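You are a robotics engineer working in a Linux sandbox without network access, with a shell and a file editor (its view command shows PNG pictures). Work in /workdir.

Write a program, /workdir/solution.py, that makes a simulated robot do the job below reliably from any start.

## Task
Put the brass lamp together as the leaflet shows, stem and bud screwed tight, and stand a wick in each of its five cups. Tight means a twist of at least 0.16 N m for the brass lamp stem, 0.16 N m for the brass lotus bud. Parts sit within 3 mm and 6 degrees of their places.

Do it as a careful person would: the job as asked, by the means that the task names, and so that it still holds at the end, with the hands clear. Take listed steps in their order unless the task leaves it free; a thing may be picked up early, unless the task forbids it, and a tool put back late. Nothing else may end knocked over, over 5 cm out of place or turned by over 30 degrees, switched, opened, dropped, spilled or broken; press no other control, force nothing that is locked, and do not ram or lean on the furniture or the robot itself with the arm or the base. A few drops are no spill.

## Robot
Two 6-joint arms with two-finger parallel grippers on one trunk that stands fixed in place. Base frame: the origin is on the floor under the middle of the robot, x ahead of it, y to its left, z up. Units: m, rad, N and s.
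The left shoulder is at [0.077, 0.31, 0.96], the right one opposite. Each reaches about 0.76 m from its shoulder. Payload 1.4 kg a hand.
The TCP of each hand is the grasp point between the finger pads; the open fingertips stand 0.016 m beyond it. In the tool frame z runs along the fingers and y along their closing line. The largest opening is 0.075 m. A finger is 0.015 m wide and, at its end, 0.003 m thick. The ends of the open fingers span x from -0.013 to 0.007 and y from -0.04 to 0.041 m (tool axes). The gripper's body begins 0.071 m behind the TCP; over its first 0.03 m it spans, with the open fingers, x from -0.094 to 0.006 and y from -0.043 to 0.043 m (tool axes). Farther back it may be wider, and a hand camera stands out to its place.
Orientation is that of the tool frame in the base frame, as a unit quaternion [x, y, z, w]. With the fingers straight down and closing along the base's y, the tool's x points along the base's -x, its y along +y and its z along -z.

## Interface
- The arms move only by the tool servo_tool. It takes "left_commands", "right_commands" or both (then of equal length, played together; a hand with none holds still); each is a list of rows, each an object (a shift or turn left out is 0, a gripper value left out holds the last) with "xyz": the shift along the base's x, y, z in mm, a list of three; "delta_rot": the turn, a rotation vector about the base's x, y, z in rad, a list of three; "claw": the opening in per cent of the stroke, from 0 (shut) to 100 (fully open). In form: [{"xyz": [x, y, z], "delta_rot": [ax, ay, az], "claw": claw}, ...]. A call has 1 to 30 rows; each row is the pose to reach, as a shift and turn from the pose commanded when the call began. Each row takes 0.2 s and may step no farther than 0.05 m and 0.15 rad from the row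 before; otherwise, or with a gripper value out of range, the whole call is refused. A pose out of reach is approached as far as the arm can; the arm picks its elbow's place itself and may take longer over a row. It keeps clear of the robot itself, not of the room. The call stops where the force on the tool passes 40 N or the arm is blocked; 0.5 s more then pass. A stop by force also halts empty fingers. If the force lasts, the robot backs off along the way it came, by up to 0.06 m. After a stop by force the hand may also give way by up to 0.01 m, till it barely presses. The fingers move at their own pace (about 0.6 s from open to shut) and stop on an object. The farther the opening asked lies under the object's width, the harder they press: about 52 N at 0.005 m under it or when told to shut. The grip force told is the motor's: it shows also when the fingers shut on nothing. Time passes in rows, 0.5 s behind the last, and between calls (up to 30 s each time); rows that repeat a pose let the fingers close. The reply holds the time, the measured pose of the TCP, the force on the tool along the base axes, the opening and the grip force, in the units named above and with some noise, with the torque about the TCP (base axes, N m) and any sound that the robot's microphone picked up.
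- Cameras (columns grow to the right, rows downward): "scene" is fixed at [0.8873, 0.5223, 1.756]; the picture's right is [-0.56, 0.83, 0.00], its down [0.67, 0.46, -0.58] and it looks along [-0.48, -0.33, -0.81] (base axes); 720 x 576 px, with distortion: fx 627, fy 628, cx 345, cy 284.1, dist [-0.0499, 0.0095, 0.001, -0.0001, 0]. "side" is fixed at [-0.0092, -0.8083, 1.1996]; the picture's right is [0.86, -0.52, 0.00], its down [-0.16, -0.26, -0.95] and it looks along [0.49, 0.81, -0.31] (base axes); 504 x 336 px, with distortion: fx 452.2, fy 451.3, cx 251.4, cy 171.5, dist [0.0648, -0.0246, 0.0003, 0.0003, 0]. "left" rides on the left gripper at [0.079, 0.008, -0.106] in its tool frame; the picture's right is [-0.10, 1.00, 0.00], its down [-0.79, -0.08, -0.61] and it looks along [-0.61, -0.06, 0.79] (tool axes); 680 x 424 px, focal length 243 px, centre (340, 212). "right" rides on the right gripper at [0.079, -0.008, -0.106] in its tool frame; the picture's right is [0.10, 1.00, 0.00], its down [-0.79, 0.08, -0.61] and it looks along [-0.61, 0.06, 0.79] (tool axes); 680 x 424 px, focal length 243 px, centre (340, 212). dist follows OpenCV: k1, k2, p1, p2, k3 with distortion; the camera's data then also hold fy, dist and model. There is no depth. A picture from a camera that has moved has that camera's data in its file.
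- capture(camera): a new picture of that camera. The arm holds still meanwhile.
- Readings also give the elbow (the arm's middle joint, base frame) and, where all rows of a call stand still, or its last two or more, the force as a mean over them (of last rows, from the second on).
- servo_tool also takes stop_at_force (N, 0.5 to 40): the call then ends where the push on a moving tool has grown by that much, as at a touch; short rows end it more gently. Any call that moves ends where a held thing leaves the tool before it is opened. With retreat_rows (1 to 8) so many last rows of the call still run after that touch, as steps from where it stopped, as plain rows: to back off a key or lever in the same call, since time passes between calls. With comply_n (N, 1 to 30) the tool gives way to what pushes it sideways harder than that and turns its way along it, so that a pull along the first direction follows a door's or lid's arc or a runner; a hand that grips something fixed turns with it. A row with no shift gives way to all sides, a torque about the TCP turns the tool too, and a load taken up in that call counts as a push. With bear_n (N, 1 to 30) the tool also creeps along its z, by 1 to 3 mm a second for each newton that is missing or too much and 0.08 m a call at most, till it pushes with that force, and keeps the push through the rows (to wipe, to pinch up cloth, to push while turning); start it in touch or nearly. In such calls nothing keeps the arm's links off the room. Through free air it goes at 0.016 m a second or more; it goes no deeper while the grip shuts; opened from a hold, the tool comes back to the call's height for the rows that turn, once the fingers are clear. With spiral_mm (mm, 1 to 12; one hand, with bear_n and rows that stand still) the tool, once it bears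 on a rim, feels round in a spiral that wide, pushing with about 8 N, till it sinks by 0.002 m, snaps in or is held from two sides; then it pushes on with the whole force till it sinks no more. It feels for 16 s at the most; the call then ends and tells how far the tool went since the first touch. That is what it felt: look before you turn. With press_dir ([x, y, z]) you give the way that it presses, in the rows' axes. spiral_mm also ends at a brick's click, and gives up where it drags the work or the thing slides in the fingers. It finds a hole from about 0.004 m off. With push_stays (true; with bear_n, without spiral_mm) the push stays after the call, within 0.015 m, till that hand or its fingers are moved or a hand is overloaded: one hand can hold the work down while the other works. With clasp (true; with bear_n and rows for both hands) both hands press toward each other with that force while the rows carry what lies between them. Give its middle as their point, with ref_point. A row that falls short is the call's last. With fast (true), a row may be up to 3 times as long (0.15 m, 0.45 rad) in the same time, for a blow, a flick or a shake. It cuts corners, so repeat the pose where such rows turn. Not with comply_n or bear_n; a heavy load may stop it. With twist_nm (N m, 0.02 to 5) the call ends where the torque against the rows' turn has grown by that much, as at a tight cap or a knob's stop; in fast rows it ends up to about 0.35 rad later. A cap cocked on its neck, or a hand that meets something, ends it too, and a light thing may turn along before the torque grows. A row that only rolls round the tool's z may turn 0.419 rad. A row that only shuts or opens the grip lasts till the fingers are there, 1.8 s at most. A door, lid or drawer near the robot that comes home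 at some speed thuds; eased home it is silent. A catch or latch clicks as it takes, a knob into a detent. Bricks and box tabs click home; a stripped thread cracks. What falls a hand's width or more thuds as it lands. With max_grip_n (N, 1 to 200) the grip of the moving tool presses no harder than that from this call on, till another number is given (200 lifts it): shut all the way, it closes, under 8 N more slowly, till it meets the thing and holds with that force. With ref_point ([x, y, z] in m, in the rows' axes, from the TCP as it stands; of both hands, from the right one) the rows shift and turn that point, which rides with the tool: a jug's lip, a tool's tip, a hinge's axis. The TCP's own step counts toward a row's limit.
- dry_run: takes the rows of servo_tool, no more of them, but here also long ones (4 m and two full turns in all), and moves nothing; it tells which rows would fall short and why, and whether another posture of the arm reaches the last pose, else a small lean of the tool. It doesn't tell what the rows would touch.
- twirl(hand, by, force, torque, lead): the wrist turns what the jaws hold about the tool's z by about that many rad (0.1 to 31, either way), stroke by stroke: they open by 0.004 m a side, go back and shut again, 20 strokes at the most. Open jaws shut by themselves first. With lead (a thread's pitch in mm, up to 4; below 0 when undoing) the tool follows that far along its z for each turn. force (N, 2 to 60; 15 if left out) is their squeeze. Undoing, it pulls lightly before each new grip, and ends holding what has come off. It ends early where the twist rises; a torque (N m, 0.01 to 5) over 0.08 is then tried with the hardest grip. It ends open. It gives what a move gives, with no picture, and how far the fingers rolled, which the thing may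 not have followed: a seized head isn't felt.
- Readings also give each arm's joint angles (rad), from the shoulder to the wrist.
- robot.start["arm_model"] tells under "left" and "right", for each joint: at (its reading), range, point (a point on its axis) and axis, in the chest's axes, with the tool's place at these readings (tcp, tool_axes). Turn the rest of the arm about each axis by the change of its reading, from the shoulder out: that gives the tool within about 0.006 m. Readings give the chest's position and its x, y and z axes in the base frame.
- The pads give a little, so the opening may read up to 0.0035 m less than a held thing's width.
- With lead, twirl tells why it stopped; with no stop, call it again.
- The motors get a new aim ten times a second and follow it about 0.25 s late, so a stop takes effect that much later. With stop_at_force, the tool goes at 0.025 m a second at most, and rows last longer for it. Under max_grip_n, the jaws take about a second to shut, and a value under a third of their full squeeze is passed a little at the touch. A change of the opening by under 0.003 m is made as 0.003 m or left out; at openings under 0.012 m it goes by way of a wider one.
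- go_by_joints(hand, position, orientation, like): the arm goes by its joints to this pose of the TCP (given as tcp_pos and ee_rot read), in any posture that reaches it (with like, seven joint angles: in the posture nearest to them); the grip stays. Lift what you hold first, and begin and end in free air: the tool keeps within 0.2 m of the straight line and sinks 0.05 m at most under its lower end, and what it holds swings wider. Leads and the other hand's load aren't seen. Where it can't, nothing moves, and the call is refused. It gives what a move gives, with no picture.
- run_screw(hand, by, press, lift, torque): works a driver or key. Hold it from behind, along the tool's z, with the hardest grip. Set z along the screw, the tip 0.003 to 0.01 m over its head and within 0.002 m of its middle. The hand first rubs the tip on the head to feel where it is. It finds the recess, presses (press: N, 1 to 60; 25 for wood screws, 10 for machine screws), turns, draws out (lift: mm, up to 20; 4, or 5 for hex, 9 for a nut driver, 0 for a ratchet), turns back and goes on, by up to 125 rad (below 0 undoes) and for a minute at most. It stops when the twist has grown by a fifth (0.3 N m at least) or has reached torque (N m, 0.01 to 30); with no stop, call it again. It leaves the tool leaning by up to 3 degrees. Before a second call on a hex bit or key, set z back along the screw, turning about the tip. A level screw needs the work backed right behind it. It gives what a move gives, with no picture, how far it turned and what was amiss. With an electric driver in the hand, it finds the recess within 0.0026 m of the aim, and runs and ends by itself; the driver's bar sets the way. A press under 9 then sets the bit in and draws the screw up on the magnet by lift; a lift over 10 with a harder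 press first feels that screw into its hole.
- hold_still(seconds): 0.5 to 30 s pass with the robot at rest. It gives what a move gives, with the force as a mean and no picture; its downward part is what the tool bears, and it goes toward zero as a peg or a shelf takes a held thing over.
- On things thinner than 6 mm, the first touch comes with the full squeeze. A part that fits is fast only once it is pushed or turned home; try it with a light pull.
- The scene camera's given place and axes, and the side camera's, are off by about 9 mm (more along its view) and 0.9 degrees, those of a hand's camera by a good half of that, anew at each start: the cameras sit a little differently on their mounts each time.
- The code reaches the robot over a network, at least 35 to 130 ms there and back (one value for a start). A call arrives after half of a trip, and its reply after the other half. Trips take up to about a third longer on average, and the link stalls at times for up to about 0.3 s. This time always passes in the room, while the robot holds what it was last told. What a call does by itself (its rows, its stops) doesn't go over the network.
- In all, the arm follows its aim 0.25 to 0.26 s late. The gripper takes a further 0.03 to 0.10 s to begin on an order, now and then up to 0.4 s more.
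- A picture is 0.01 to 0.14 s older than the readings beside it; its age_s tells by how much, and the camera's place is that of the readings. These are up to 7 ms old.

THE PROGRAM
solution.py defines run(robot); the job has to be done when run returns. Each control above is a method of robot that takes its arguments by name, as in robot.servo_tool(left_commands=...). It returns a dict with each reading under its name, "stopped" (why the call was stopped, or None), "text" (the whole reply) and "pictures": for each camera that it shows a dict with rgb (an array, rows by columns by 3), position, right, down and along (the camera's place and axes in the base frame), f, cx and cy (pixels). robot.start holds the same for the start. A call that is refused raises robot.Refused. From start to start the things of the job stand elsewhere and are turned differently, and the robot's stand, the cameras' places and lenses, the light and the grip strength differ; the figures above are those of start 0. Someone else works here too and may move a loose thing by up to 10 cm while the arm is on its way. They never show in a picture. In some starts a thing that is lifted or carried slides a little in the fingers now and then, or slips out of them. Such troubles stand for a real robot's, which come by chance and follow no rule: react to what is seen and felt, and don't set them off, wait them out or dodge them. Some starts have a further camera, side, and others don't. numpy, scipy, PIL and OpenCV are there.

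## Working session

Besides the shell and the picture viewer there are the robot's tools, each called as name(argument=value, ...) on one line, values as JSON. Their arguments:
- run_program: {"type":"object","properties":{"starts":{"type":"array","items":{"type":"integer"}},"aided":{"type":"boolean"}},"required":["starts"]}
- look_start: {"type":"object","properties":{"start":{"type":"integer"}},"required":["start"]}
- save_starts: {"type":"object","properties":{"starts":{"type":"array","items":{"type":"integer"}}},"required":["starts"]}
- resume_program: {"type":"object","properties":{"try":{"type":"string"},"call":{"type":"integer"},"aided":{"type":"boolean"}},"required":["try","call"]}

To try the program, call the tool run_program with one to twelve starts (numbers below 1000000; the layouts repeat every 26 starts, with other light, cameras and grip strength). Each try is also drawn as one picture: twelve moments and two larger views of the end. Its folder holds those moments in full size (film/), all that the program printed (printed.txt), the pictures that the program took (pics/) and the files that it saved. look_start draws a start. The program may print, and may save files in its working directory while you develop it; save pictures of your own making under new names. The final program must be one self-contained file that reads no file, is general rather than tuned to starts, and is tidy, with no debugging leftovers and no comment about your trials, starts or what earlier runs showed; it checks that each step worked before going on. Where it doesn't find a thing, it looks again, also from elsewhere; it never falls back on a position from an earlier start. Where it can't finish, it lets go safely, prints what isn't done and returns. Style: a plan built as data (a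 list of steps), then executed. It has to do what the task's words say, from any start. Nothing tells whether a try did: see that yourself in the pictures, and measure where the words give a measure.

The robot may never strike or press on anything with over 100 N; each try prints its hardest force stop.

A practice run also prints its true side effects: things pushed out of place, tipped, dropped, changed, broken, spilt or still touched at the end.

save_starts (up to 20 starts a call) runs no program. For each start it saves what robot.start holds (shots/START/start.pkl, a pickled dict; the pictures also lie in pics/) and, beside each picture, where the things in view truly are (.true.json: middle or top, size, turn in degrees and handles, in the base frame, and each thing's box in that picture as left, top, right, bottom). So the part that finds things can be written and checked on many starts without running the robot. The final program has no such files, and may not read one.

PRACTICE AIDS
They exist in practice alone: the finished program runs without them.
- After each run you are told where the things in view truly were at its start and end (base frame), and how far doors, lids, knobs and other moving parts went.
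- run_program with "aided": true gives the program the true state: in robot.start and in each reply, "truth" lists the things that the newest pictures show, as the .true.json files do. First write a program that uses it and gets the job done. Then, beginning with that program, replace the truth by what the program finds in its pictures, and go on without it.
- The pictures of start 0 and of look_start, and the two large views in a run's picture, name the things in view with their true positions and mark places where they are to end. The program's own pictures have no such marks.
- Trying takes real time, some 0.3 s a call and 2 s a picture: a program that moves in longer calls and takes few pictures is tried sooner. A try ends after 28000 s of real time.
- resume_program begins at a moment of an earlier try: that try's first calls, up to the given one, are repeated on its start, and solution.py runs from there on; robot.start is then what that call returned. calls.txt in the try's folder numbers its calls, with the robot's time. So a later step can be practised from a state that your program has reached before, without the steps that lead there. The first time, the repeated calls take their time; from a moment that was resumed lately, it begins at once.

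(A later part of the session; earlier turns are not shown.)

run_program(starts=[0,1,2,3,4,6,7,9,12,20], aided=true)

```text
start 0: the program ran to its end; ended at 1373 s after 811 calls; force stops 0; side effects: none; picture: runs/019_start0/film.png
truly, at the start (base frame, m): brass lamp foot middle [0.552, 0.174, 0.784], turned -66.0 degrees; brass drip dish middle [0.595, -0.01, 0.771], turned -90.0 degrees; five-cup lamp ring middle [0.555, -0.13, 0.772], turned -90.0 degrees; cotton wick middle [0.501, 0.054, 0.779], turned 169.0 degrees; cotton wick middle [0.456, 0.032, 0.779], turned 176.0 degrees; cotton wick middle [0.428, -0.196, 0.766], turned -43.0 degrees; cotton wick middle [0.455, -0.261, 0.766], turned -61.0 degrees; cotton wick middle [0.551, -0.237, 0.779], turned -89.0 degrees; brass lamp stem middle [0.625, -0.21, 0.827], turned -90.0 degrees; brass lotus bud middle [0.47, -0.123, 0.777], turned -165.0 degrees; lamp leaflet middle [0.549, 0.515, 0.883], turned -85.0 degrees; sponge middle [0.5, -0.59, 0.766]
truly, at the end (base frame, m): brass lamp foot middle [0.551, 0.174, 0.784], turned -70.0 degrees; brass drip dish middle [0.552, 0.174, 0.799], turned -86.0 degrees; five-cup lamp ring middle [0.547, 0.172, 0.914], turned -57.0 degrees; cotton wick middle [0.597, 0.172, 0.924], turned -164.0 degrees; cotton wick middle [0.564, 0.132, 0.924], turned -159.0 degrees; cotton wick middle [0.514, 0.203, 0.924], turned -40.0 degrees; cotton wick middle [0.567, 0.218, 0.924], turned -59.0 degrees; cotton wick middle [0.512, 0.148, 0.924], turned -59.0 degrees; brass lamp stem middle [0.551, 0.174, 0.869], turned -87.0 degrees; brass lotus bud middle [0.551, 0.174, 0.948], turned -160.0 degrees
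truly, parts that move: carousel switch turns from 0 (shut) to 24 (open) degrees: -0 at the start, -0 to -0 on the way, -0 at the end; lights switch turns from 0 (shut) to 24 (open) degrees: 24 at the start, 24 to 24 on the way, 24 at the end; umbrella switch turns from 0 (shut) to 24 (open) degrees: -0 at the start, -0 to -0 on the way, -0 at the end; swing switch turns from 0 (shut) to 24 (open) degrees: -0 at the start, -0 to -0 on the way, -0 at the end; rose-frocked doll rider turns from -70 (shut) to 70 (open) degrees: -0 at the start, -0 to -0 on the way, -0 at the end; blue-frocked doll rider turns from -70 (shut) to 70 (open) degrees: -0 at the start, -0 to -0 on the way, -0 at the end; canopy tassel turns from -60 (shut) to 60 (open) degrees: 0 at the start, 0 to 0 on the way, 0 at the end
stand the bud on the stem: the bud is no longer there
stand the bud on the stem: the bud is no longer there
stand wick 1 in a cup: the wick can't be put down in this grip
stand wick 1 in a cup: the wick can't be put down in this grip
stand wick 5 in a cup: the wick can't be put down in this grip
stand wick 5 in a cup: the wick can't be put down in this grip

start 1: the program ran to its end; ended at 771 s after 341 calls; force stops 0; side effects: none; picture: runs/019_start1/film.png
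truly, at the start (base frame, m): brass lamp foot middle [0.459, 0.229, 0.784], turned -135.0 degrees; brass drip dish middle [0.445, 0.04, 0.771], turned -90.0 degrees; five-cup lamp ring middle [0.406, -0.08, 0.772], turned -90.0 degrees; cotton wick middle [0.338, 0.105, 0.779], turned 17.0 degrees; cotton wick middle [0.291, 0.124, 0.766], turned 138.0 degrees; cotton wick middle [0.401, -0.219, 0.756], turned 12.0 degrees; cotton wick middle [0.362, -0.001, 0.779], turned 75.0 degrees; cotton wick middle [0.276, -0.171, 0.766], turned 171.0 degrees; brass lamp stem middle [0.475, -0.16, 0.827], turned -90.0 degrees; brass lotus bud middle [0.496, -0.1, 0.777], turned -88.0 degrees; sponge middle [0.35, -0.54, 0.766]; lamp parts board middle [0.405, -0.045, 0.762], turned -90.0 degrees; yellow sari doll middle [0.642, 0.101, 0.841], turned 90.0 degrees; speed dial middle [0.625, -0.493, 0.813], turned to 60.0 degrees (shut 0.0, open 120.0); lights switch middle [0.625, -0.426, 0.802], turned to 24.0 degrees (shut 0.0, open 24.0); carousel switch middle [0.624, -0.379, 0.802], turned to -0.0 degrees (shut 0.0, open 24.0)
truly, at the end (base frame, m): brass lamp foot middle [0.459, 0.229, 0.784], turned -135.0 degrees; brass drip dish middle [0.459, 0.229, 0.801], turned 6.0 degrees; five-cup lamp ring middle [0.406, -0.08, 0.772], turned -90.0 degrees; cotton wick middle [0.338, 0.105, 0.779], turned 17.0 degrees; cotton wick middle [0.291, 0.124, 0.766], turned 138.0 degrees; cotton wick middle [0.401, -0.219, 0.756], turned 12.0 degrees; cotton wick middle [0.362, -0.001, 0.779], turned 75.0 degrees; brass lamp stem middle [0.361, 0.255, 0.784], turned -165.0 degrees; brass lotus bud middle [0.496, -0.1, 0.777], turned -88.0 degrees; lamp parts board middle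 [0.405, -0.045, 0.762], turned -90.0 degrees; yellow sari doll middle [0.642, 0.101, 0.841], turned 90.0 degrees; sponge middle [0.35, -0.54, 0.766]; clay dancer figurine middle [0.591, 0.437, 0.823], turned 2.0 degrees; small potted plant middle [0.623, -0.114, 0.825], turned -90.0 degrees; lamp leaflet middle [0.384, 0.595, 0.883], turned -85.0 degrees; blue-frocked doll rider middle [0.806, 0.159, 0.868], turned to -0.0 degrees (shut -70.0, open 70.0)
truly, parts that move: speed dial turns from 0 (shut) to 120 (open) degrees: 60 at the start, 60 to 60 on the way, 60 at the end; lights switch turns from 0 (shut) to 24 (open) degrees: 24 at the start, 24 to 24 on the way, 24 at the end; carousel switch turns from 0 (shut) to 24 (open) degrees: -0 at the start, -0 to -0 on the way, -0 at the end; blue-frocked doll rider turns from -70 (shut) to 70 (open) degrees: -0 at the start, -0 to -0 on the way, -0 at the end; rose-frocked doll rider turns from -70 (shut) to 70 (open) degrees: -0 at the start, -0 to -0 on the way, -0 at the end; swing switch turns from 0 (shut) to 24 (open) degrees: -0 at the start, -0 to -0 on the way, -0 at the end; umbrella switch turns from 0 (shut) to 24 (open) degrees: -0 at the start, -0 to -0 on the way, -0 at the end; canopy tassel turns from -60 (shut) to 60 (open) degrees: 0 at the start, 0 to 0 on the way, 0 at the end
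stand the stem on the foot: the arm was stopped: stopped in row 7 (left hand): the held thing left the tool; the commanded pose is now the measured one
stand the stem on the foot: the stem wasn't found
stand the stem on the foot: the lamp can't be made out
screw the stem tight: the lamp can't be made out
screw the stem tight: the lamp can't be made out
screw the stem tight: the lamp can't be made out
screw the stem tight: the lamp can't be made out
screw the stem tight: the lamp can't be made out
screw the stem tight: the stem isn't between the fingers
screw the stem tight: the lamp can't be made out
screw the stem tight: the lamp can't be made out
FAILED screw the stem tight

start 2: the program ran to its end; ended at 504 s after 250 calls; force stops 0; side effects: none; picture: runs/019_start2/film.png
truly, at the start (base frame, m): brass lamp foot middle [0.429, 0.253, 0.784], turned -159.0 degrees; brass drip dish middle [0.474, 0.059, 0.771], turned 9.0 degrees; five-cup lamp ring middle [0.406, -0.08, 0.772], turned -90.0 degrees; cotton wick middle [0.335, 0.121, 0.766], turned -48.0 degrees; cotton wick middle [0.438, -0.161, 0.779], turned -15.0 degrees; cotton wick middle [0.376, 0.066, 0.779], turned 57.0 degrees; cotton wick middle [0.383, -0.227, 0.756], turned 156.0 degrees; cotton wick middle [0.35, -0.209, 0.766], turned -38.0 degrees; brass lamp stem middle [0.475, -0.16, 0.827], turned -90.0 degrees; brass lotus bud middle [0.542, -0.12, 0.769], turned -10.0 degrees; sponge middle [0.35, -0.54, 0.766]; lamp parts board middle [0.405, -0.045, 0.762], turned -90.0 degrees; yellow sari doll middle [0.642, 0.101, 0.841], turned 90.0 degrees; speed dial middle [0.625, -0.493, 0.813], turned to 60.0 degrees (shut 0.0, open 120.0); lights switch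 middle [0.625, -0.426, 0.802], turned to 24.0 degrees (shut 0.0, open 24.0); carousel switch middle [0.624, -0.379, 0.802], turned to -0.0 degrees (shut 0.0, open 24.0)
truly, at the end (base frame, m): brass lamp foot middle [0.429, 0.253, 0.784], turned -159.0 degrees; brass drip dish middle [0.429, 0.253, 0.801], turned 100.0 degrees; five-cup lamp ring middle [0.406, -0.08, 0.772], turned -90.0 degrees; cotton wick middle [0.335, 0.121, 0.766], turned -48.0 degrees; cotton wick middle [0.438, -0.161, 0.779], turned -15.0 degrees; cotton wick middle [0.376, 0.066, 0.779], turned 57.0 degrees; cotton wick middle [0.383, -0.227, 0.756], turned 156.0 degrees; cotton wick middle [0.35, -0.209, 0.766], turned -38.0 degrees; brass lamp stem middle [0.33, 0.275, 0.784], turned -162.0 degrees; brass lotus bud middle [0.542, -0.12, 0.769], turned -10.0 degrees; lamp parts board middle [0.405, -0.045, 0.762], turned -90.0 degrees; yellow sari doll middle [0.642, 0.101, 0.841], turned 90.0 degrees; clay dancer figurine middle [0.591, 0.437, 0.823], turned 2.0 degrees; sponge middle [0.35, -0.54, 0.766]; lamp leaflet middle [0.408, 0.583, 0.883], turned -88.0 degrees; blue-frocked doll rider middle [0.806, 0.159, 0.868], turned to -0.0 degrees (shut -70.0, open 70.0)
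truly, parts that move: speed dial turns from 0 (shut) to 120 (open) degrees: 60 at the start, 60 to 60 on the way, 60 at the end; lights switch turns from 0 (shut) to 24 (open) degrees: 24 at the start, 24 to 24 on the way, 24 at the end; carousel switch turns from 0 (shut) to 24 (open) degrees: -0 at the start, -0 to -0 on the way, -0 at the end; umbrella switch turns from 0 (shut) to 24 (open) degrees: -0 at the start, -0 to -0 on the way, -0 at the end; blue-frocked doll rider turns from -70 (shut) to 70 (open) degrees: -0 at the start, -0 to -0 on the way, -0 at the end; rose-frocked doll rider turns from -70 (shut) to 70 (open) degrees: -0 at the start, -0 to -0 on the way, -0 at the end; swing switch turns from 0 (shut) to 24 (open) degrees: -0 at the start, -0 to -0 on the way, -0 at the end; canopy tassel turns from -60 (shut) to 60 (open) degrees: 0 at the start, 0 to 0 on the way, 0 at the end
stand the stem on the foot: the lamp can't be made out
screw the stem tight: the lamp can't be made out
screw the stem tight: the lamp can't be made out
screw the stem tight: the stem isn't between the fingers
screw the stem tight: the lamp can't be made out
screw the stem tight: the lamp can't be made out
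screw the stem tight: the stem isn't between the fingers
screw the stem tight: the stem isn't between the fingers
screw the stem tight: the lamp can't be made out
FAILED screw the stem tight

start 3: the program ran to its end; ended at 426 s after 227 calls; force stops 0; side effects: none; picture: runs/019_start3/film.png
truly, at the start (base frame, m): brass lamp foot middle [0.436, 0.069, 0.784], turned -51.0 degrees; brass drip dish middle [0.491, -0.112, 0.771], turned -91.0 degrees; five-cup lamp ring middle [0.45, -0.232, 0.772], turned -91.0 degrees; cotton wick middle [0.403, -0.102, 0.779], turned -156.0 degrees; cotton wick middle [0.572, -0.228, 0.766], turned -173.0 degrees; cotton wick middle [0.39, -0.15, 0.779], turned 149.0 degrees; cotton wick middle [0.311, -0.112, 0.757], turned 90.0 degrees; cotton wick middle [0.365, -0.244, 0.779], turned -140.0 degrees; brass lamp stem middle [0.518, -0.313, 0.827], turned -91.0 degrees; brass lotus bud middle [0.576, -0.293, 0.765], turned -53.0 degrees; lamp parts board middle [0.45, -0.197, 0.762], turned -91.0 degrees; small potted plant middle [0.673, -0.264, 0.825], turned -90.0 degrees; swing switch middle [0.674, -0.435, 0.802], turned to -0.0 degrees (shut 0.0, open 24.0); lamp leaflet middle [0.429, 0.401, 0.883], turned -92.0 degrees; umbrella switch middle [0.674, -0.482, 0.802], turned to -0.0 degrees (shut 0.0, open 24.0)
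truly, at the end (base frame, m): brass lamp foot middle [0.436, 0.069, 0.784], turned -51.0 degrees; brass drip dish middle [0.436, 0.069, 0.801], turned -65.0 degrees; five-cup lamp ring middle [0.45, -0.232, 0.772], turned -91.0 degrees; cotton wick middle [0.403, -0.102, 0.779], turned -156.0 degrees; cotton wick middle [0.572, -0.228, 0.766], turned -173.0 degrees; cotton wick middle [0.39, -0.15, 0.779], turned 149.0 degrees; cotton wick middle [0.311, -0.112, 0.757], turned 90.0 degrees; cotton wick middle [0.365, -0.244, 0.779], turned -140.0 degrees; brass lamp stem middle [0.506, 0.143, 0.784], turned -54.0 degrees; brass lotus bud middle [0.576, -0.293, 0.765], turned -53.0 degrees; yellow sari doll middle [0.692, -0.049, 0.841], turned 90.0 degrees; lamp parts board middle [0.45, -0.197, 0.762], turned -91.0 degrees; clay dancer figurine middle [0.641, 0.287, 0.823], turned 2.0 degrees; lamp leaflet middle [0.429, 0.401, 0.883], turned -92.0 degrees; sponge middle [0.4, -0.69, 0.766]; blue-frocked doll rider middle [0.856, 0.009, 0.868], turned to -0.0 degrees (shut -70.0, open 70.0)
truly, parts that move: swing switch turns from 0 (shut) to 24 (open) degrees: -0 at the start, -0 to -0 on the way, -0 at the end; umbrella switch turns from 0 (shut) to 24 (open) degrees: -0 at the start, -0 to -0 on the way, -0 at the end; blue-frocked doll rider turns from -70 (shut) to 70 (open) degrees: -0 at the start, -0 to -0 on the way, -0 at the end; rose-frocked doll rider turns from -70 (shut) to 70 (open) degrees: -0 at the start, -0 to -0 on the way, -0 at the end; carousel switch turns from 0 (shut) to 24 (open) degrees: -0 at the start, -0 to -0 on the way, -0 at the end; lights switch turns from 0 (shut) to 24 (open) degrees: 24 at the start, 24 to 24 on the way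, 24 at the end; speed dial turns from 0 (shut) to 120 (open) degrees: 60 at the start, 60 to 60 on the way, 60 at the end; canopy tassel turns from -60 (shut) to 60 (open) degrees: 0 at the start, 0 to 0 on the way, 0 at the end
stand the stem on the foot: the lamp can't be made out
screw the stem tight: the lamp can't be made out
screw the stem tight: the lamp can't be made out
screw the stem tight: the lamp can't be made out
screw the stem tight: the arm was stopped: row 10 (row 10: the arm would meet the robot's body; short by 0.004 m and 0.035 rad)
screw the stem tight: the lamp can't be made out
screw the stem tight: the stem isn't between the fingers
screw the stem tight: the lamp can't be made out
screw the stem tight: the stem isn't between the fingers
FAILED screw the stem tight

start 4: the program ran to its end; ended at 755 s after 358 calls; force stops 0; side effects: none; picture: runs/019_start4/film.png
truly, at the start (base frame, m): brass lamp foot middle [0.422, 0.216, 0.784], turned 169.0 degrees; brass drip dish middle [0.49, 0.0, 0.771], turned -93.0 degrees; five-cup lamp ring middle [0.444, -0.118, 0.772], turned -93.0 degrees; cotton wick middle [0.309, 0.003, 0.757], turned 85.0 degrees; cotton wick middle [0.433, -0.262, 0.757], turned 177.0 degrees; cotton wick middle [0.399, 0.025, 0.779], turned -59.0 degrees; cotton wick middle [0.34, -0.241, 0.766], turned 40.0 degrees; cotton wick middle [0.34, -0.132, 0.779], turned -79.0 degrees; brass lamp stem middle [0.509, -0.202, 0.827], turned -93.0 degrees; brass lotus bud middle [0.568, -0.18, 0.763], turned 10.0 degrees; sponge middle [0.4, -0.59, 0.766]; lamp parts board middle [0.446, -0.083, 0.762], turned -93.0 degrees
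truly, at the end (base frame, m): brass lamp foot middle [0.422, 0.216, 0.784], turned 169.0 degrees; brass drip dish middle [0.421, 0.216, 0.799], turned -79.0 degrees; five-cup lamp ring middle [0.42, 0.212, 0.914], turned -44.0 degrees; cotton wick middle [0.309, 0.003, 0.757], turned 85.0 degrees; cotton wick middle [0.433, -0.262, 0.757], turned 177.0 degrees; cotton wick middle [0.399, 0.025, 0.78], turned -59.0 degrees; cotton wick middle [0.34, -0.241, 0.766], turned 40.0 degrees; cotton wick middle [0.34, -0.132, 0.78], turned -79.0 degrees; brass lamp stem middle [0.422, 0.216, 0.869], turned -67.0 degrees; brass lotus bud middle [0.568, -0.18, 0.763], turned 10.0 degrees; lamp parts board middle [0.446, -0.083, 0.762], turned -93.0 degrees; lamp leaflet middle [0.452, 0.557, 0.883], turned -89.0 degrees; clay dancer figurine middle [0.641, 0.387, 0.823], turned 2.0 degrees; sponge middle [0.4, -0.59, 0.766]; yellow sari doll middle [0.692, 0.051, 0.841], turned 90.0 degrees
truly, parts that move: rose-frocked doll rider turns from -70 (shut) to 70 (open) degrees: -0 at the start, -0 to -0 on the way, -0 at the end; blue-frocked doll rider turns from -70 (shut) to 70 (open) degrees: -0 at the start, -0 to -0 on the way, -0 at the end; lights switch turns from 0 (shut) to 24 (open) degrees: 24 at the start, 24 to 24 on the way, 24 at the end; carousel switch turns from 0 (shut) to 24 (open) degrees: -0 at the start, -0 to -0 on the way, -0 at the end; speed dial turns from 0 (shut) to 120 (open) degrees: 60 at the start, 60 to 60 on the way, 60 at the end; umbrella switch turns from 0 (shut) to 24 (open) degrees: -0 at the start, -0 to -0 on the way, -0 at the end; swing switch turns from 0 (shut) to 24 (open) degrees: -0 at the start, -0 to -0 on the way, -0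 at the end; canopy tassel turns from -60 (shut) to 60 (open) degrees: 0 at the start, 0 to 0 on the way, 0 at the end
put the dish on the foot: the dish is no longer there
stand the bud on the stem: the bud is no longer there
stand the bud on the stem: there is no view of the bud
stand the bud on the stem: the bud is no longer there
stand the bud on the stem: there is no view of the bud
stand the bud on the stem: there is no view of the bud
stand the bud on the stem: there is no view of the bud
stand the bud on the stem: the bud is out of reach
stand the bud on the stem: there is no view of the bud
FAILED stand the bud on the stem

start 6: the program ran to its end; ended at 1482 s after 778 calls; force stops 0; side effects: none; picture: runs/019_start6/film.png
truly, at the start (base frame, m): brass lamp foot middle [0.532, 0.199, 0.784], turned 24.0 degrees; brass drip dish middle [0.545, -0.027, 0.771], turned -93.0 degrees; five-cup lamp ring middle [0.5, -0.144, 0.772], turned -93.0 degrees; cotton wick middle [0.632, -0.13, 0.761], turned 132.0 degrees; cotton wick middle [0.399, -0.228, 0.779], turned -6.0 degrees; cotton wick middle [0.461, -0.004, 0.779], turned 93.0 degrees; cotton wick middle [0.44, -0.034, 0.779], turned -29.0 degrees; cotton wick middle [0.631, -0.17, 0.76], turned 82.0 degrees; brass lamp stem middle [0.565, -0.228, 0.827], turned -93.0 degrees; brass lotus bud middle [0.517, -0.24, 0.777], turned -85.0 degrees; sponge middle [0.45, -0.59, 0.766]; lamp parts board middle [0.501, -0.109, 0.762], turned -93.0 degrees
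truly, at the end (base frame, m): brass lamp foot middle [0.531, 0.2, 0.784], turned 19.0 degrees; brass drip dish middle [0.531, 0.2, 0.799], turned -83.0 degrees; five-cup lamp ring middle [0.526, 0.199, 0.914], turned -62.0 degrees; cotton wick middle [0.539, 0.154, 0.924], turned -118.0 degrees; cotton wick middle [0.49, 0.18, 0.924], turned 38.0 degrees; cotton wick middle [0.576, 0.193, 0.924], turned 121.0 degrees; cotton wick middle [0.552, 0.241, 0.924], turned -20.0 degrees; cotton wick middle [0.496, 0.232, 0.924], turned 82.0 degrees; brass lamp stem middle [0.531, 0.2, 0.869], turned -83.0 degrees; brass lotus bud middle [0.531, 0.2, 0.948], turned 135.0 degrees; lamp leaflet middle [0.491, 0.548, 0.883], turned -92.0 degrees; sponge middle [0.45, -0.59, 0.766]
truly, parts that move: lights switch turns from 0 (shut) to 24 (open) degrees: 24 at the start, 24 to 24 on the way, 24 at the end; carousel switch turns from 0 (shut) to 24 (open) degrees: -0 at the start, -0 to -0 on the way, -0 at the end; speed dial turns from 0 (shut) to 120 (open) degrees: 60 at the start, 60 to 60 on the way, 60 at the end; umbrella switch turns from 0 (shut) to 24 (open) degrees: -0 at the start, -0 to -0 on the way, -0 at the end; swing switch turns from 0 (shut) to 24 (open) degrees: -0 at the start, -0 to -0 on the way, -0 at the end; rose-frocked doll rider turns from -70 (shut) to 70 (open) degrees: -0 at the start, -0 to -0 on the way, -0 at the end; blue-frocked doll rider turns from -70 (shut) to 70 (open) degrees: -0 at the start, -0 to -0 on the way, -0 at the end; canopy tassel turns from -60 (shut) to 60 (open) degrees: 0 at the start, 0 to 0 on the way, 0 at the end
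put the dish on the foot: the dish is no longer there
put the ring on the stem: the ring is no longer there
stand the bud on the stem: the bud has been moved
stand wick 4 in a cup: the wick isn't between the fingers
stand wick 5 in a cup: the wick has been moved
stand wick 5 in a cup: the wick can't be put down in this grip

start 7: the program ran to its end; ended at 1359 s after 683 calls; force stops 0; side effects: none; picture: runs/019_start7/film.png
truly, at the start (base frame, m): brass lamp foot middle [0.473, 0.232, 0.784], turned -113.0 degrees; brass drip dish middle [0.48, 0.058, 0.771], turned 2.0 degrees; five-cup lamp ring middle [0.456, -0.08, 0.772], turned -90.0 degrees; cotton wick middle [0.586, 0.055, 0.764], turned -105.0 degrees; cotton wick middle [0.369, 0.124, 0.766], turned 102.0 degrees; cotton wick middle [0.378, -0.213, 0.766], turned 145.0 degrees; cotton wick middle [0.586, -0.195, 0.765], turned 99.0 degrees; cotton wick middle [0.565, -0.1, 0.779], turned -56.0 degrees; brass lamp stem middle [0.525, -0.16, 0.827], turned -90.0 degrees; brass lotus bud middle [0.473, -0.197, 0.777], turned -109.0 degrees; sponge middle [0.4, -0.54, 0.766]; lamp parts board middle [0.455, -0.045, 0.762], turned -90.0 degrees; speed dial middle [0.675, -0.493, 0.813], turned to 60.0 degrees (shut 0.0, open 120.0); lights switch middle [0.675, -0.426, 0.802], turned to 24.0 degrees (shut 0.0, open 24.0); carousel switch middle [0.674, -0.379, 0.802], turned to -0.0 degrees (shut 0.0, open 24.0)
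truly, at the end (base frame, m): brass lamp foot middle [0.472, 0.232, 0.784], turned -115.0 degrees; brass drip dish middle [0.473, 0.233, 0.799], turned -63.0 degrees; five-cup lamp ring middle [0.469, 0.23, 0.914], turned -49.0 degrees; cotton wick middle [0.49, 0.191, 0.924], turned -105.0 degrees; cotton wick middle [0.484, 0.277, 0.924], turned 151.0 degrees; cotton wick middle [0.516, 0.237, 0.924], turned -165.0 degrees; cotton wick middle [0.438, 0.204, 0.924], turned 163.0 degrees; cotton wick middle [0.434, 0.258, 0.924], turned -33.0 degrees; brass lamp stem middle [0.472, 0.232, 0.869], turned -77.0 degrees; brass lotus bud middle [0.472, 0.232, 0.948], turned -151.0 degrees; lamp leaflet middle [0.426, 0.621, 0.883], turned -89.0 degrees; sponge middle [0.4, -0.54, 0.766]
truly, parts that move: speed dial turns from 0 (shut) to 120 (open) degrees: 60 at the start, 60 to 60 on the way, 60 at the end; lights switch turns from 0 (shut) to 24 (open) degrees: 24 at the start, 24 to 24 on the way, 24 at the end; carousel switch turns from 0 (shut) to 24 (open) degrees: -0 at the start, -0 to -0 on the way, -0 at the end; rose-frocked doll rider turns from -70 (shut) to 70 (open) degrees: -0 at the start, -0 to -0 on the way, -0 at the end; blue-frocked doll rider turns from -70 (shut) to 70 (open) degrees: -0 at the start, -0 to -0 on the way, -0 at the end; swing switch turns from 0 (shut) to 24 (open) degrees: -0 at the start, -0 to -0 on the way, -0 at the end; umbrella switch turns from 0 (shut) to 24 (open) degrees: -0 at the start, -0 to -0 on the way, -0 at the end; canopy tassel turns from -60 (shut) to 60 (open) degrees: 0 at the start, 0 to 0 on the way, 0 at the end
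stand the stem on the foot: the arm was stopped: stopped in row 7 (right hand): the held thing left the tool; the commanded pose is now the measured one
stand the bud on the stem: the bud is no longer there
stand wick 1 in a cup: the wick can't be put down in this grip

start 9: the program ran to its end; ended at 523 s after 280 calls; force stops 0; side effects: none; picture: runs/019_start9/film.png
truly, at the start (base frame, m): brass lamp foot middle [0.5, 0.096, 0.784], turned 41.0 degrees; brass drip dish middle [0.604, -0.075, 0.771], turned 176.0 degrees; five-cup lamp ring middle [0.505, -0.23, 0.772], turned -90.0 degrees; cotton wick middle [0.361, -0.21, 0.756], turned 76.0 degrees; cotton wick middle [0.379, -0.342, 0.766], turned 88.0 degrees; cotton wick middle [0.625, -0.336, 0.768], turned 74.0 degrees; cotton wick middle [0.507, -0.141, 0.779], turned 110.0 degrees; cotton wick middle [0.461, -0.107, 0.779], turned -143.0 degrees; brass lamp stem middle [0.575, -0.31, 0.827], turned -90.0 degrees; brass lotus bud middle [0.479, -0.027, 0.763], turned 102.0 degrees; sponge middle [0.45, -0.69, 0.766]; lamp parts board middle [0.505, -0.195, 0.762], turned -90.0 degrees
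truly, at the end (base frame, m): brass lamp foot middle [0.5, 0.096, 0.784], turned 41.0 degrees; brass drip dish middle [0.5, 0.096, 0.799], turned -151.0 degrees; five-cup lamp ring middle [0.505, -0.23, 0.772], turned -90.0 degrees; cotton wick middle [0.361, -0.21, 0.756], turned 76.0 degrees; cotton wick middle [0.379, -0.342, 0.766], turned 88.0 degrees; cotton wick middle [0.625, -0.336, 0.768], turned 74.0 degrees; cotton wick middle [0.507, -0.141, 0.779], turned 110.0 degrees; cotton wick middle [0.461, -0.107, 0.779], turned -143.0 degrees; brass lamp stem middle [0.419, -0.009, 0.764], turned 118.0 degrees; brass lotus bud middle [0.479, -0.027, 0.763], turned 102.0 degrees; yellow sari doll middle [0.742, -0.049, 0.841], turned 90.0 degrees; lamp parts board middle [0.505, -0.195, 0.762], turned -90.0 degrees; clay dancer figurine middle [0.691, 0.287, 0.823], turned 2.0 degrees; lamp leaflet middle [0.479, 0.429, 0.883], turned -90.0 degrees; blue-frocked doll rider middle [0.906, 0.009, 0.868], turned to -0.0 degrees (shut -70.0, open 70.0); rose-frocked doll rider middle [0.906, -0.072, 0.868], turned to -0.0 degrees (shut -70.0, open 70.0)
truly, parts that move: umbrella switch turns from 0 (shut) to 24 (open) degrees: -0 at the start, -0 to -0 on the way, -0 at the end; swing switch turns from 0 (shut) to 24 (open) degrees: -0 at the start, -0 to -0 on the way, -0 at the end; carousel switch turns from 0 (shut) to 24 (open) degrees: -0 at the start, -0 to -0 on the way, -0 at the end; rose-frocked doll rider turns from -70 (shut) to 70 (open) degrees: -0 at the start, -0 to -0 on the way, -0 at the end; blue-frocked doll rider turns from -70 (shut) to 70 (open) degrees: -0 at the start, -0 to -0 on the way, -0 at the end; canopy tassel turns from -60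 (shut) to 60 (open) degrees: 0 at the start, 0 to 0 on the way, 0 at the end; lights switch turns from 0 (shut) to 24 (open) degrees: 24 at the start, 24 to 24 on the way, 24 at the end
stand the stem on the foot: the lamp can't be made out
screw the stem tight: a pose is out of reach
screw the stem tight: the stem isn't between the fingers
screw the stem tight: the stem isn't between the fingers
screw the stem tight: the stem isn't between the fingers
screw the stem tight: the stem isn't between the fingers
screw the stem tight: the stem isn't between the fingers
screw the stem tight: the stem isn't between the fingers
screw the stem tight: the stem isn't between the fingers
FAILED screw the stem tight

start 12: the program ran to its end; ended at 903 s after 492 calls; force stops 0; side effects: none; picture: runs/019_start12/film.png
truly, at the start (base frame, m): brass lamp foot middle [0.533, 0.133, 0.784], turned 172.0 degrees; brass drip dish middle [0.582, -0.044, 0.771], turned 90.0 degrees; five-cup lamp ring middle [0.48, -0.273, 0.772], turned 80.0 degrees; cotton wick middle [0.361, -0.122, 0.756], turned 74.0 degrees; cotton wick middle [0.475, -0.097, 0.779], turned 89.0 degrees; cotton wick middle [0.615, -0.265, 0.779], turned -164.0 degrees; cotton wick middle [0.377, -0.013, 0.766], turned 11.0 degrees; cotton wick middle [0.61, -0.212, 0.779], turned -3.0 degrees; brass lamp stem middle [0.575, -0.26, 0.827], turned -90.0 degrees; brass lotus bud middle [0.386, -0.253, 0.777], turned 75.0 degrees; lamp leaflet middle [0.497, 0.454, 0.883], turned -94.0 degrees; sponge middle [0.45, -0.64, 0.766]
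truly, at the end (base frame, m): brass lamp foot middle [0.533, 0.133, 0.784], turned 172.0 degrees; brass drip dish middle [0.533, 0.132, 0.799], turned 108.0 degrees; five-cup lamp ring middle [0.535, 0.137, 0.914], turned 162.0 degrees; cotton wick middle [0.361, -0.122, 0.756], turned 74.0 degrees; cotton wick middle [0.475, -0.097, 0.779], turned 89.0 degrees; cotton wick middle [0.615, -0.265, 0.779], turned -164.0 degrees; cotton wick middle [0.377, -0.013, 0.766], turned 11.0 degrees; cotton wick middle [0.61, -0.212, 0.779], turned -3.0 degrees; brass lamp stem middle [0.533, 0.133, 0.869], turned -71.0 degrees; brass lotus bud middle [0.386, -0.253, 0.777], turned 75.0 degrees; lamp leaflet middle [0.497, 0.454, 0.883], turned -94.0 degrees; lamp parts board middle [0.505, -0.145, 0.762], turned -90.0 degrees; clay dancer figurine middle [0.691, 0.337, 0.823], turned 2.0 degrees; yellow sari doll middle [0.742, 0.001, 0.841], turned 90.0 degrees; sponge middle [0.45, -0.64, 0.766]
truly, parts that move: carousel switch turns from 0 (shut) to 24 (open) degrees: -0 at the start, -0 to -0 on the way, -0 at the end; umbrella switch turns from 0 (shut) to 24 (open) degrees: -0 at the start, -0 to -0 on the way, -0 at the end; lights switch turns from 0 (shut) to 24 (open) degrees: 24 at the start, 24 to 24 on the way, 24 at the end; swing switch turns from 0 (shut) to 24 (open) degrees: -0 at the start, -0 to -0 on the way, -0 at the end; rose-frocked doll rider turns from -70 (shut) to 70 (open) degrees: -0 at the start, -0 to -0 on the way, -0 at the end; blue-frocked doll rider turns from -70 (shut) to 70 (open) degrees: -0 at the start, -0 to -0 on the way, -0 at the end; canopy tassel turns from -60 (shut) to 60 (open) degrees: 0 at the start, 0 to 0 on the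 way, 0 at the end; speed dial turns from 0 (shut) to 120 (open) degrees: 60 at the start, 60 to 60 on the way, 60 at the end
put the ring on the stem: the ring is no longer there
put the ring on the stem: the ring can't be put down in this grip
stand the bud on the stem: the bud is no longer there
stand the bud on the stem: the bud has been moved
stand the bud on the stem: the bud is no longer there
stand the bud on the stem: the bud has been moved
stand the bud on the stem: the bud has been moved
stand the bud on the stem: the bud is no longer there
stand the bud on the stem: the bud has been moved
stand the bud on the stem: the bud has been moved
FAILED stand the bud on the stem

start 20: the program ran to its end; ended at 488 s after 251 calls; force stops 0; side effects: none; picture: runs/019_start20/film.png
truly, at the start (base frame, m): brass lamp foot middle [0.522, 0.095, 0.784], turned -61.0 degrees; brass drip dish middle [0.491, -0.093, 0.771], turned -85.0 degrees; five-cup lamp ring middle [0.461, -0.215, 0.772], turned -85.0 degrees; cotton wick middle [0.594, -0.189, 0.763], turned -97.0 degrees; cotton wick middle [0.378, -0.066, 0.779], turned 136.0 degrees; cotton wick middle [0.531, -0.339, 0.766], turned -142.0 degrees; cotton wick middle [0.346, -0.206, 0.779], turned -55.0 degrees; cotton wick middle [0.392, -0.322, 0.779], turned 43.0 degrees; brass lamp stem middle [0.537, -0.29, 0.827], turned -85.0 degrees; brass lotus bud middle [0.55, -0.235, 0.777], turned 77.0 degrees; lamp parts board middle [0.458, -0.181, 0.762], turned -85.0 degrees; small potted plant middle [0.673, -0.264, 0.825], turned -90.0 degrees; lamp leaflet middle [0.464, 0.436, 0.883], turned -92.0 degrees; yellow sari doll middle [0.692, -0.049, 0.841], turned 90.0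 degrees
truly, at the end (base frame, m): brass lamp foot middle [0.522, 0.095, 0.784], turned -61.0 degrees; brass drip dish middle [0.522, 0.095, 0.801], turned -68.0 degrees; five-cup lamp ring middle [0.461, -0.215, 0.772], turned -85.0 degrees; cotton wick middle [0.594, -0.189, 0.763], turned -97.0 degrees; cotton wick middle [0.378, -0.066, 0.779], turned 136.0 degrees; cotton wick middle [0.531, -0.339, 0.766], turned -142.0 degrees; cotton wick middle [0.346, -0.206, 0.779], turned -55.0 degrees; cotton wick middle [0.392, -0.322, 0.779], turned 43.0 degrees; brass lamp stem middle [0.438, 0.039, 0.784], turned -73.0 degrees; brass lotus bud middle [0.55, -0.235, 0.777], turned 77.0 degrees; lamp parts board middle [0.458, -0.181, 0.762], turned -85.0 degrees; clay dancer figurine middle [0.641, 0.287, 0.823], turned 2.0 degrees; lamp leaflet middle [0.464, 0.436, 0.883], turned -92.0 degrees; yellow sari doll middle [0.692, -0.049, 0.841], turned 90.0 degrees; sponge middle [0.4, -0.69, 0.766]
truly, parts that move: blue-frocked doll rider turns from -70 (shut) to 70 (open) degrees: -0 at the start, -0 to -0 on the way, -0 at the end; rose-frocked doll rider turns from -70 (shut) to 70 (open) degrees: -0 at the start, -0 to -0 on the way, -0 at the end; umbrella switch turns from 0 (shut) to 24 (open) degrees: -0 at the start, -0 to -0 on the way, -0 at the end; swing switch turns from 0 (shut) to 24 (open) degrees: -0 at the start, -0 to -0 on the way, -0 at the end; carousel switch turns from 0 (shut) to 24 (open) degrees: -0 at the start, -0 to -0 on the way, -0 at the end; lights switch turns from 0 (shut) to 24 (open) degrees: 24 at the start, 24 to 24 on the way, 24 at the end; umbrella ride canopy turns from 0 (shut) to 360 (open) degrees: -0 at the start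, -0 to -0 on the way, -0 at the end; canopy tassel turns from -60 (shut) to 60 (open) degrees: 0 at the start, 0 to 0 on the way, 0 at the end
stand the stem on the foot: the lamp can't be made out
screw the stem tight: the lamp can't be made out
screw the stem tight: the stem isn't between the fingers
screw the stem tight: the stem isn't between the fingers
screw the stem tight: the lamp can't be made out
screw the stem tight: the lamp can't be made out
screw the stem tight: the stem isn't between the fingers
screw the stem tight: the stem isn't between the fingers
screw the stem tight: the lamp can't be made out
FAILED screw the stem tight
```

```bash
cd /workdir; for s in 1 2 3 9 20 0 4 6 7 12; do echo "== $s"; awk '/STEP stand the stem/,/STEP screw the stem/' runs/019_start$s/out.txt | grep "peck\|stud\|seat\|route\|held" | cut -c1-130 | head -14; done
```

```text
== 1
[71] route stem left 0.2 [[ 0.4545 -0.5417 -0.7071]
[79] TROUBLE stand the stem on the foot the arm was stopped: stopped in row 7 (left hand): the held thing left the tool; the comma
[182] route stem left 0.2 [[ 0.3536 -0.6124 -0.7071]
[192] held stem [ -0.1  -0.2   0.2 -12.6  -4.6  -2.6] match 0.88 w 23.1 [70, 71]
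[194] held stem [ 0.1 -0.1  0.1  2.1  4.1 -0. ] match 0.91 w 23.1 [72]
[194] stud [ 0.6  0.3 -0.3  4.6 -9.  -1.7] 0.75
[196] peck [1.  5.9] [13.3  1.7 -0.5] [-0.9 -1.3  2.5]
[197] peck [0. 0.] [12.4 -2.7 -0.6] [-0.9  0.8  3. ]
[198] peck [-1.  -0.5] [11.3 -3.6 -0.3] [ 0.3 -0.5  1.8]
[199] peck [1.5 0.5] [13.  -3.2 -5.8] [ 1.3  0.3 -1.4]
[200] peck [-0.5  2. ] [12.7 -2.2 -0.5] [-0.2  0.2  1. ]
[201] peck [ 1. -2.] [13.7 -4.8 -2.1] [ 1.6  0.6 -0.2]
[202] peck [-2.5  0.5] [ -1.7  -1.5 -11. ] [-0.8 -0.6  1.4]
[202] seated [-1.7 -1.5  1. ] [-0.8 -0.6  1.4]
== 2
[74] route stem left 0.2 [[ 0.4545 -0.5417 -0.7071]
[86] held stem [  0.    1.6  -1.    5.3  -5.3 -11.3] match 0.94 w 23.1 [30, 31]
[88] held stem [ 0.2 -0.1 -0.3 -0.5 -2.1 -0. ] match 0.93 w 23.1 [32]
[88] stud [ 0.2 -0.2  0.2  3.3 -0.2  1. ] 0.83
[91] peck [1.  5.9] [12.7  5.1 -0.9] [-0.8 -0.4  3.2]
[92] peck [0. 0.] [12.2 -0.8 -1.1] [-1.6  0.9  2.9]
[93] peck [-1.  -0.5] [12.  -1.6 -1.1] [-1.5  0.1  2.2]
[94] peck [1.5 0.5] [10.9 -2.3 -7.3] [-0.1 -0.1 -1.1]
[95] peck [-0.5  2. ] [13.7  0.3 -1. ] [-0.8  0.   1.5]
[96] peck [ 1. -2.] [13.2 -2.4 -1.1] [-0.4 -0.4  2.7]
[97] peck [-2.5  0.5] [11.9 -1.3 -0.8] [-1.   0.3  1.5]
[98] peck [-1.5 -2. ] [12.1 -3.  -0.9] [-0.2 -0.1  1.8]
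[99] peck [1.5 2. ] [14.8  1.1 -0.9] [-1.1 -0.8  2.2]
[100] peck [ 2.5 -1. ] [15.8 -2.1 -1.2] [-0.4  0.2  1.7]
== 3
[68] route stem right 0.1 [[ 0.5     0.     -0.866 ]
[78] held stem [-0.1 -0.8  0.7 -2.7  1.9  0.7] match 0.83 w 22.7 [28, 29]
[80] held stem [-0.3 -0.4  0.5  0.7 -1.2 -0. ] match 0.86 w 22.7 [30]
[80] stud [0.1 0.  0.3 0.7 1.8 0. ] 0.91
[84] peck [-4.6  3.9] [ 3.2 13.  -1.1] [ 0.9 -0.4  1.7]
[85] peck [0. 0.] [ 5.5  7.1 -0.7] [1.8 1.2 4.2]
[86] peck [-1.  -0.5] [ 8.8  9.2 -0.3] [4.3 2.7 3.8]
[87] peck [1.5 0.5] [  1.5   1.  -10.6] [-0.4 -0.6 -1.3]
[87] seated [1.5 1.  1.4] [-0.4 -0.6 -1.3]
== 9
[71] route stem right 0.2 [[ 0.6964 -0.1228 -0.7071]
[82] held stem [ 0.1  0.   0.3 -5.8  0.2 -2. ] match 0.90 w 23.2 [28, 29]
[84] held stem [-0.   0.1  0.1 -1.4  0.8 -0. ] match 0.92 w 23.2 [30]
[84] stud [-0.1 -0.3  0.5 13.1 -9.8  7.4] 0.81
[88] peck [-3.9  4.6] [ 3.2 10.  -1.1] [0.8 0.4 0.2]
[89] peck [0. 0.] [ 8.7  5.8 -1.1] [1.6 2.5 1.2]
[90] peck [-1.  -0.5] [ 6.8  5.5 -0.8] [0.2 0.3 0.5]
[91] peck [1.5 0.5] [ 7.3  5.2 -0.8] [-0.1  0.4  0.6]
[92] peck [-0.5  2. ] [ 6.3  7.  -1.1] [0.1 0.4 0.7]
[93] peck [ 1. -2.] [11.8  7.  -1.2] [1.9 2.  1.1]
[94] peck [-2.5  0.5] [ -0.7   0.1 -10.8] [-1.5 -0.6 -1.9]
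[94] seated [-0.7  0.1  1.2] [-1.5 -0.6 -1.9]
== 20
[77] route stem right 0.2 [[ 0.7071 -0.     -0.7071]
[89] held stem [  0.5   0.2  -0.2 -24.7   1.9   5.7] match 0.77 w 23.2 [30, 31]
[91] held stem [-0.5 -0.4  0.3  4.8 -4.7 -0. ] match 0.90 w 23.2 [32]
[91] stud [ -0.9   0.3  -0.6  14.7   3.7 -10.2] 0.79
[94] peck [-3.9  4.6] [ 3.1 10.2  0.1] [0.4 0.3 1.5]
[95] peck [0. 0.] [9.9 9.7 0.3] [4.  4.3 2.6]
[96] peck [-1.  -0.5] [11.1 10.9  0.2] [2.6 1.9 0.8]
[97] peck [1.5 0.5] [  2.2   1.1 -11. ] [-1.2 -0.5  0.5]
[97] seated [2.2 1.1 1. ] [-1.2 -0.5  0.5]
== 0
[74] route stem right 0.4 [[ 0.8529  0.1504 -0.5   ]
[86] held stem [  0.6  -0.1   0.6 -27.8   8.2 -27.7] match 0.92 w 23.0 [28, 29]
[88] held stem [ 0.3  0.2 -0.  -0.1 -0.7 -0. ] match 0.91 w 23.0 [30]
[88] stud [ 0.1  0.2 -0.4 11.6 -4.3  5.9] 0.79
[92] peck [-3.9  4.6] [ 2.7  8.6 -0. ] [1.  1.5 0.2]
[93] peck [0. 0.] [ 6.1  5.  -0.2] [1.1 1.6 0.3]
[94] peck [-1.  -0.5] [6.9 5.4 0.2] [4.2 4.  1.1]
[95] peck [1.5 0.5] [ 7.8  5.5 -0.8] [-0.1  1.3 -0.2]
[96] peck [-0.5  2. ] [ 5.9  7.7 -0.9] [1.1 0.7 0.5]
[97] peck [ 1. -2.] [ 9.3  4.6 -0.6] [1.3 1.8 0. ]
[98] peck [-2.5  0.5] [ 1.   2.2 -8.5] [-1.2 -0.9  0.1]
[98] seated [1.  2.2 3.5] [-1.2 -0.9  0.1]
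[104] seat stem [-0.1  0.7  0.1] tilt 0.5 match 0.83
== 4
[89] route stem right 0.4 [[ 0.6964  0.1228 -0.7071]
[101] held stem [0.3 0.  0.7 2.8 8.4 7.9] match 0.89 w 23.2 [34, 35]
[103] held stem [ 0.2  0.3 -0.1 -5.1  2.9 -0. ] match 0.89 w 23.2 [36]
[103] stud [ 0.1 -0.2  0.4  5.8  2.   3.9] 0.78
[106] peck [-5.2  3. ] [ 1.3 11.1 -0.6] [3.1 6.7 0.5]
[107] peck [0. 0.] [ 3.5  4.2 -4.2] [-1.3 -1.9 -2.7]
[107] seated [3.5 4.2 7.8] [-1.3 -1.9 -2.7]
[113] seat stem [ 0.3  0.3 -0. ] tilt 0.7 match 0.76
== 6
[89] route stem right 0.4 [[ 0.8529  0.1504 -0.5   ]
[101] held stem [ 0.5  2.4 -2.  -2.3  2.1 -1. ] match 0.54 w 23.0 [33, 34]
[103] held stem [-0.1 -0.2 -0.8 -0.8  4.4 -0. ] match 0.46 w 23.0 [35]
[103] stud [-0.9 -0.3 -0.2  2.2  6.6 -1.6] 0.79
[107] peck [-4.6  3.9] [1.1 8.5 3.8] [2.6 3.3 0.3]
[108] peck [0. 0.] [3.7 3.8 3.5] [1.1 1.1 0.9]
[109] peck [-1.  -0.5] [3.4 5.4 3.6] [1.7 1.9 0.4]
[110] peck [1.5 0.5] [3.3 3.  3.7] [0.3 0.5 1.2]
[111] peck [-0.5  2. ] [2.7 5.6 3.2] [1.5 2.2 0.8]
[112] peck [ 1. -2.] [5.5 3.  2.3] [ 1.5  1.  -1.6]
[113] peck [-2.5  0.5] [2.2 4.7 0.3] [ 2.3  1.4 -1.1]
[113] seated [ 2.2  4.7 12.3] [ 2.3  1.4 -1.1]
[119] seat stem [-0.1 -0.3 -0.1] tilt 0.3 match 0.84
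== 7
[78] route stem right 0.4 [[ 0.8138  0.2962 -0.5   ]
[86] TROUBLE stand the stem on the foot the arm was stopped: stopped in row 7 (right hand): the held thing left the tool; the comm
[98] route stem right 0.4 [[ 0.8138  0.2962 -0.5   ]
[110] held stem [  0.8   1.   -0.5 -43.2 -22.4 -32.7] match 0.91 w 23.2 [35, 36]
[112] held stem [ 0.1  0.1 -0.1 -0.5  1.2  0. ] match 0.95 w 23.2 [37]
[112] stud [-0.3 -0.1 -0.3  6.3 10.3 -1.5] 0.77
[116] peck [-4.6  3.9] [ 0.4  8.8 -0.2] [-2.5 -3.1  0.3]
[117] peck [0. 0.] [4.1 5.8 0.5] [2.1 3.8 0.1]
[118] peck [-1.  -0.5] [5.5 6.8 0. ] [ 0.4  2.5 -0.1]
[119] peck [1.5 0.5] [ 5.3  6.1 -0.3] [-0.1  1.3  0.1]
[120] peck [-0.5  2. ] [ 2.5  7.3 -0.4] [-0.1 -1.2  0.8]
[121] peck [ 1. -2.] [ 4.3  3.  -1.1] [0.4 0.4 0.4]
[122] peck [-2.5  0.5] [-0.1  3.8 -5.8] [ 0.7  0.9 -1.1]
[122] seated [-0.1  3.8  6.2] [ 0.7  0.9 -1.1]
== 12
[73] route stem right 0.4 [[ 0.866  -0.     -0.5   ]
[85] held stem [ -0.6   1.9   0.7 -16.2  -0.7 -33.6] match 0.90 w 22.8 [28, 29]
[87] held stem [ 0.3  0.2 -0.  -4.   5.3  0. ] match 0.89 w 22.8 [30]
[87] stud [ 0.1  0.4 -0.2 -4.2 -0.3  2.3] 0.51
[91] peck [-3.9  4.6] [ 1.6  7.6 -0.9] [-1.5 -1.  -0.2]
[92] peck [0. 0.] [ 6.3  5.  -1. ] [0.6 0.2 1.3]
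[93] peck [-1.  -0.5] [ 3.9  3.4 -0.9] [ 0.3 -0.2  0.1]
[94] peck [1.5 0.5] [ 6.5  5.4 -1.3] [ 0.3 -0.2 -0.5]
[95] peck [-0.5  2. ] [ 6.3  6.5 -1.3] [0.3 0.3 0.3]
[96] peck [ 1. -2.] [ 6.2  2.8 -1.5] [-0.5 -0.3 -0.1]
[97] peck [-2.5  0.5] [ 3.9  4.5 -1. ] [ 0.1 -0.1  1. ]
[98] peck [-1.5 -2. ] [ 3.8  1.6 -1.1] [ 0.  -0.1  0.3]
[99] peck [ 2.5 -1. ] [ 8.3  3.6 -1.7] [-0.4  0.   0.5]
[100] peck [1.  2.5] [ 4.   4.5 -8.5] [-2.9 -3.3  1.3]
```

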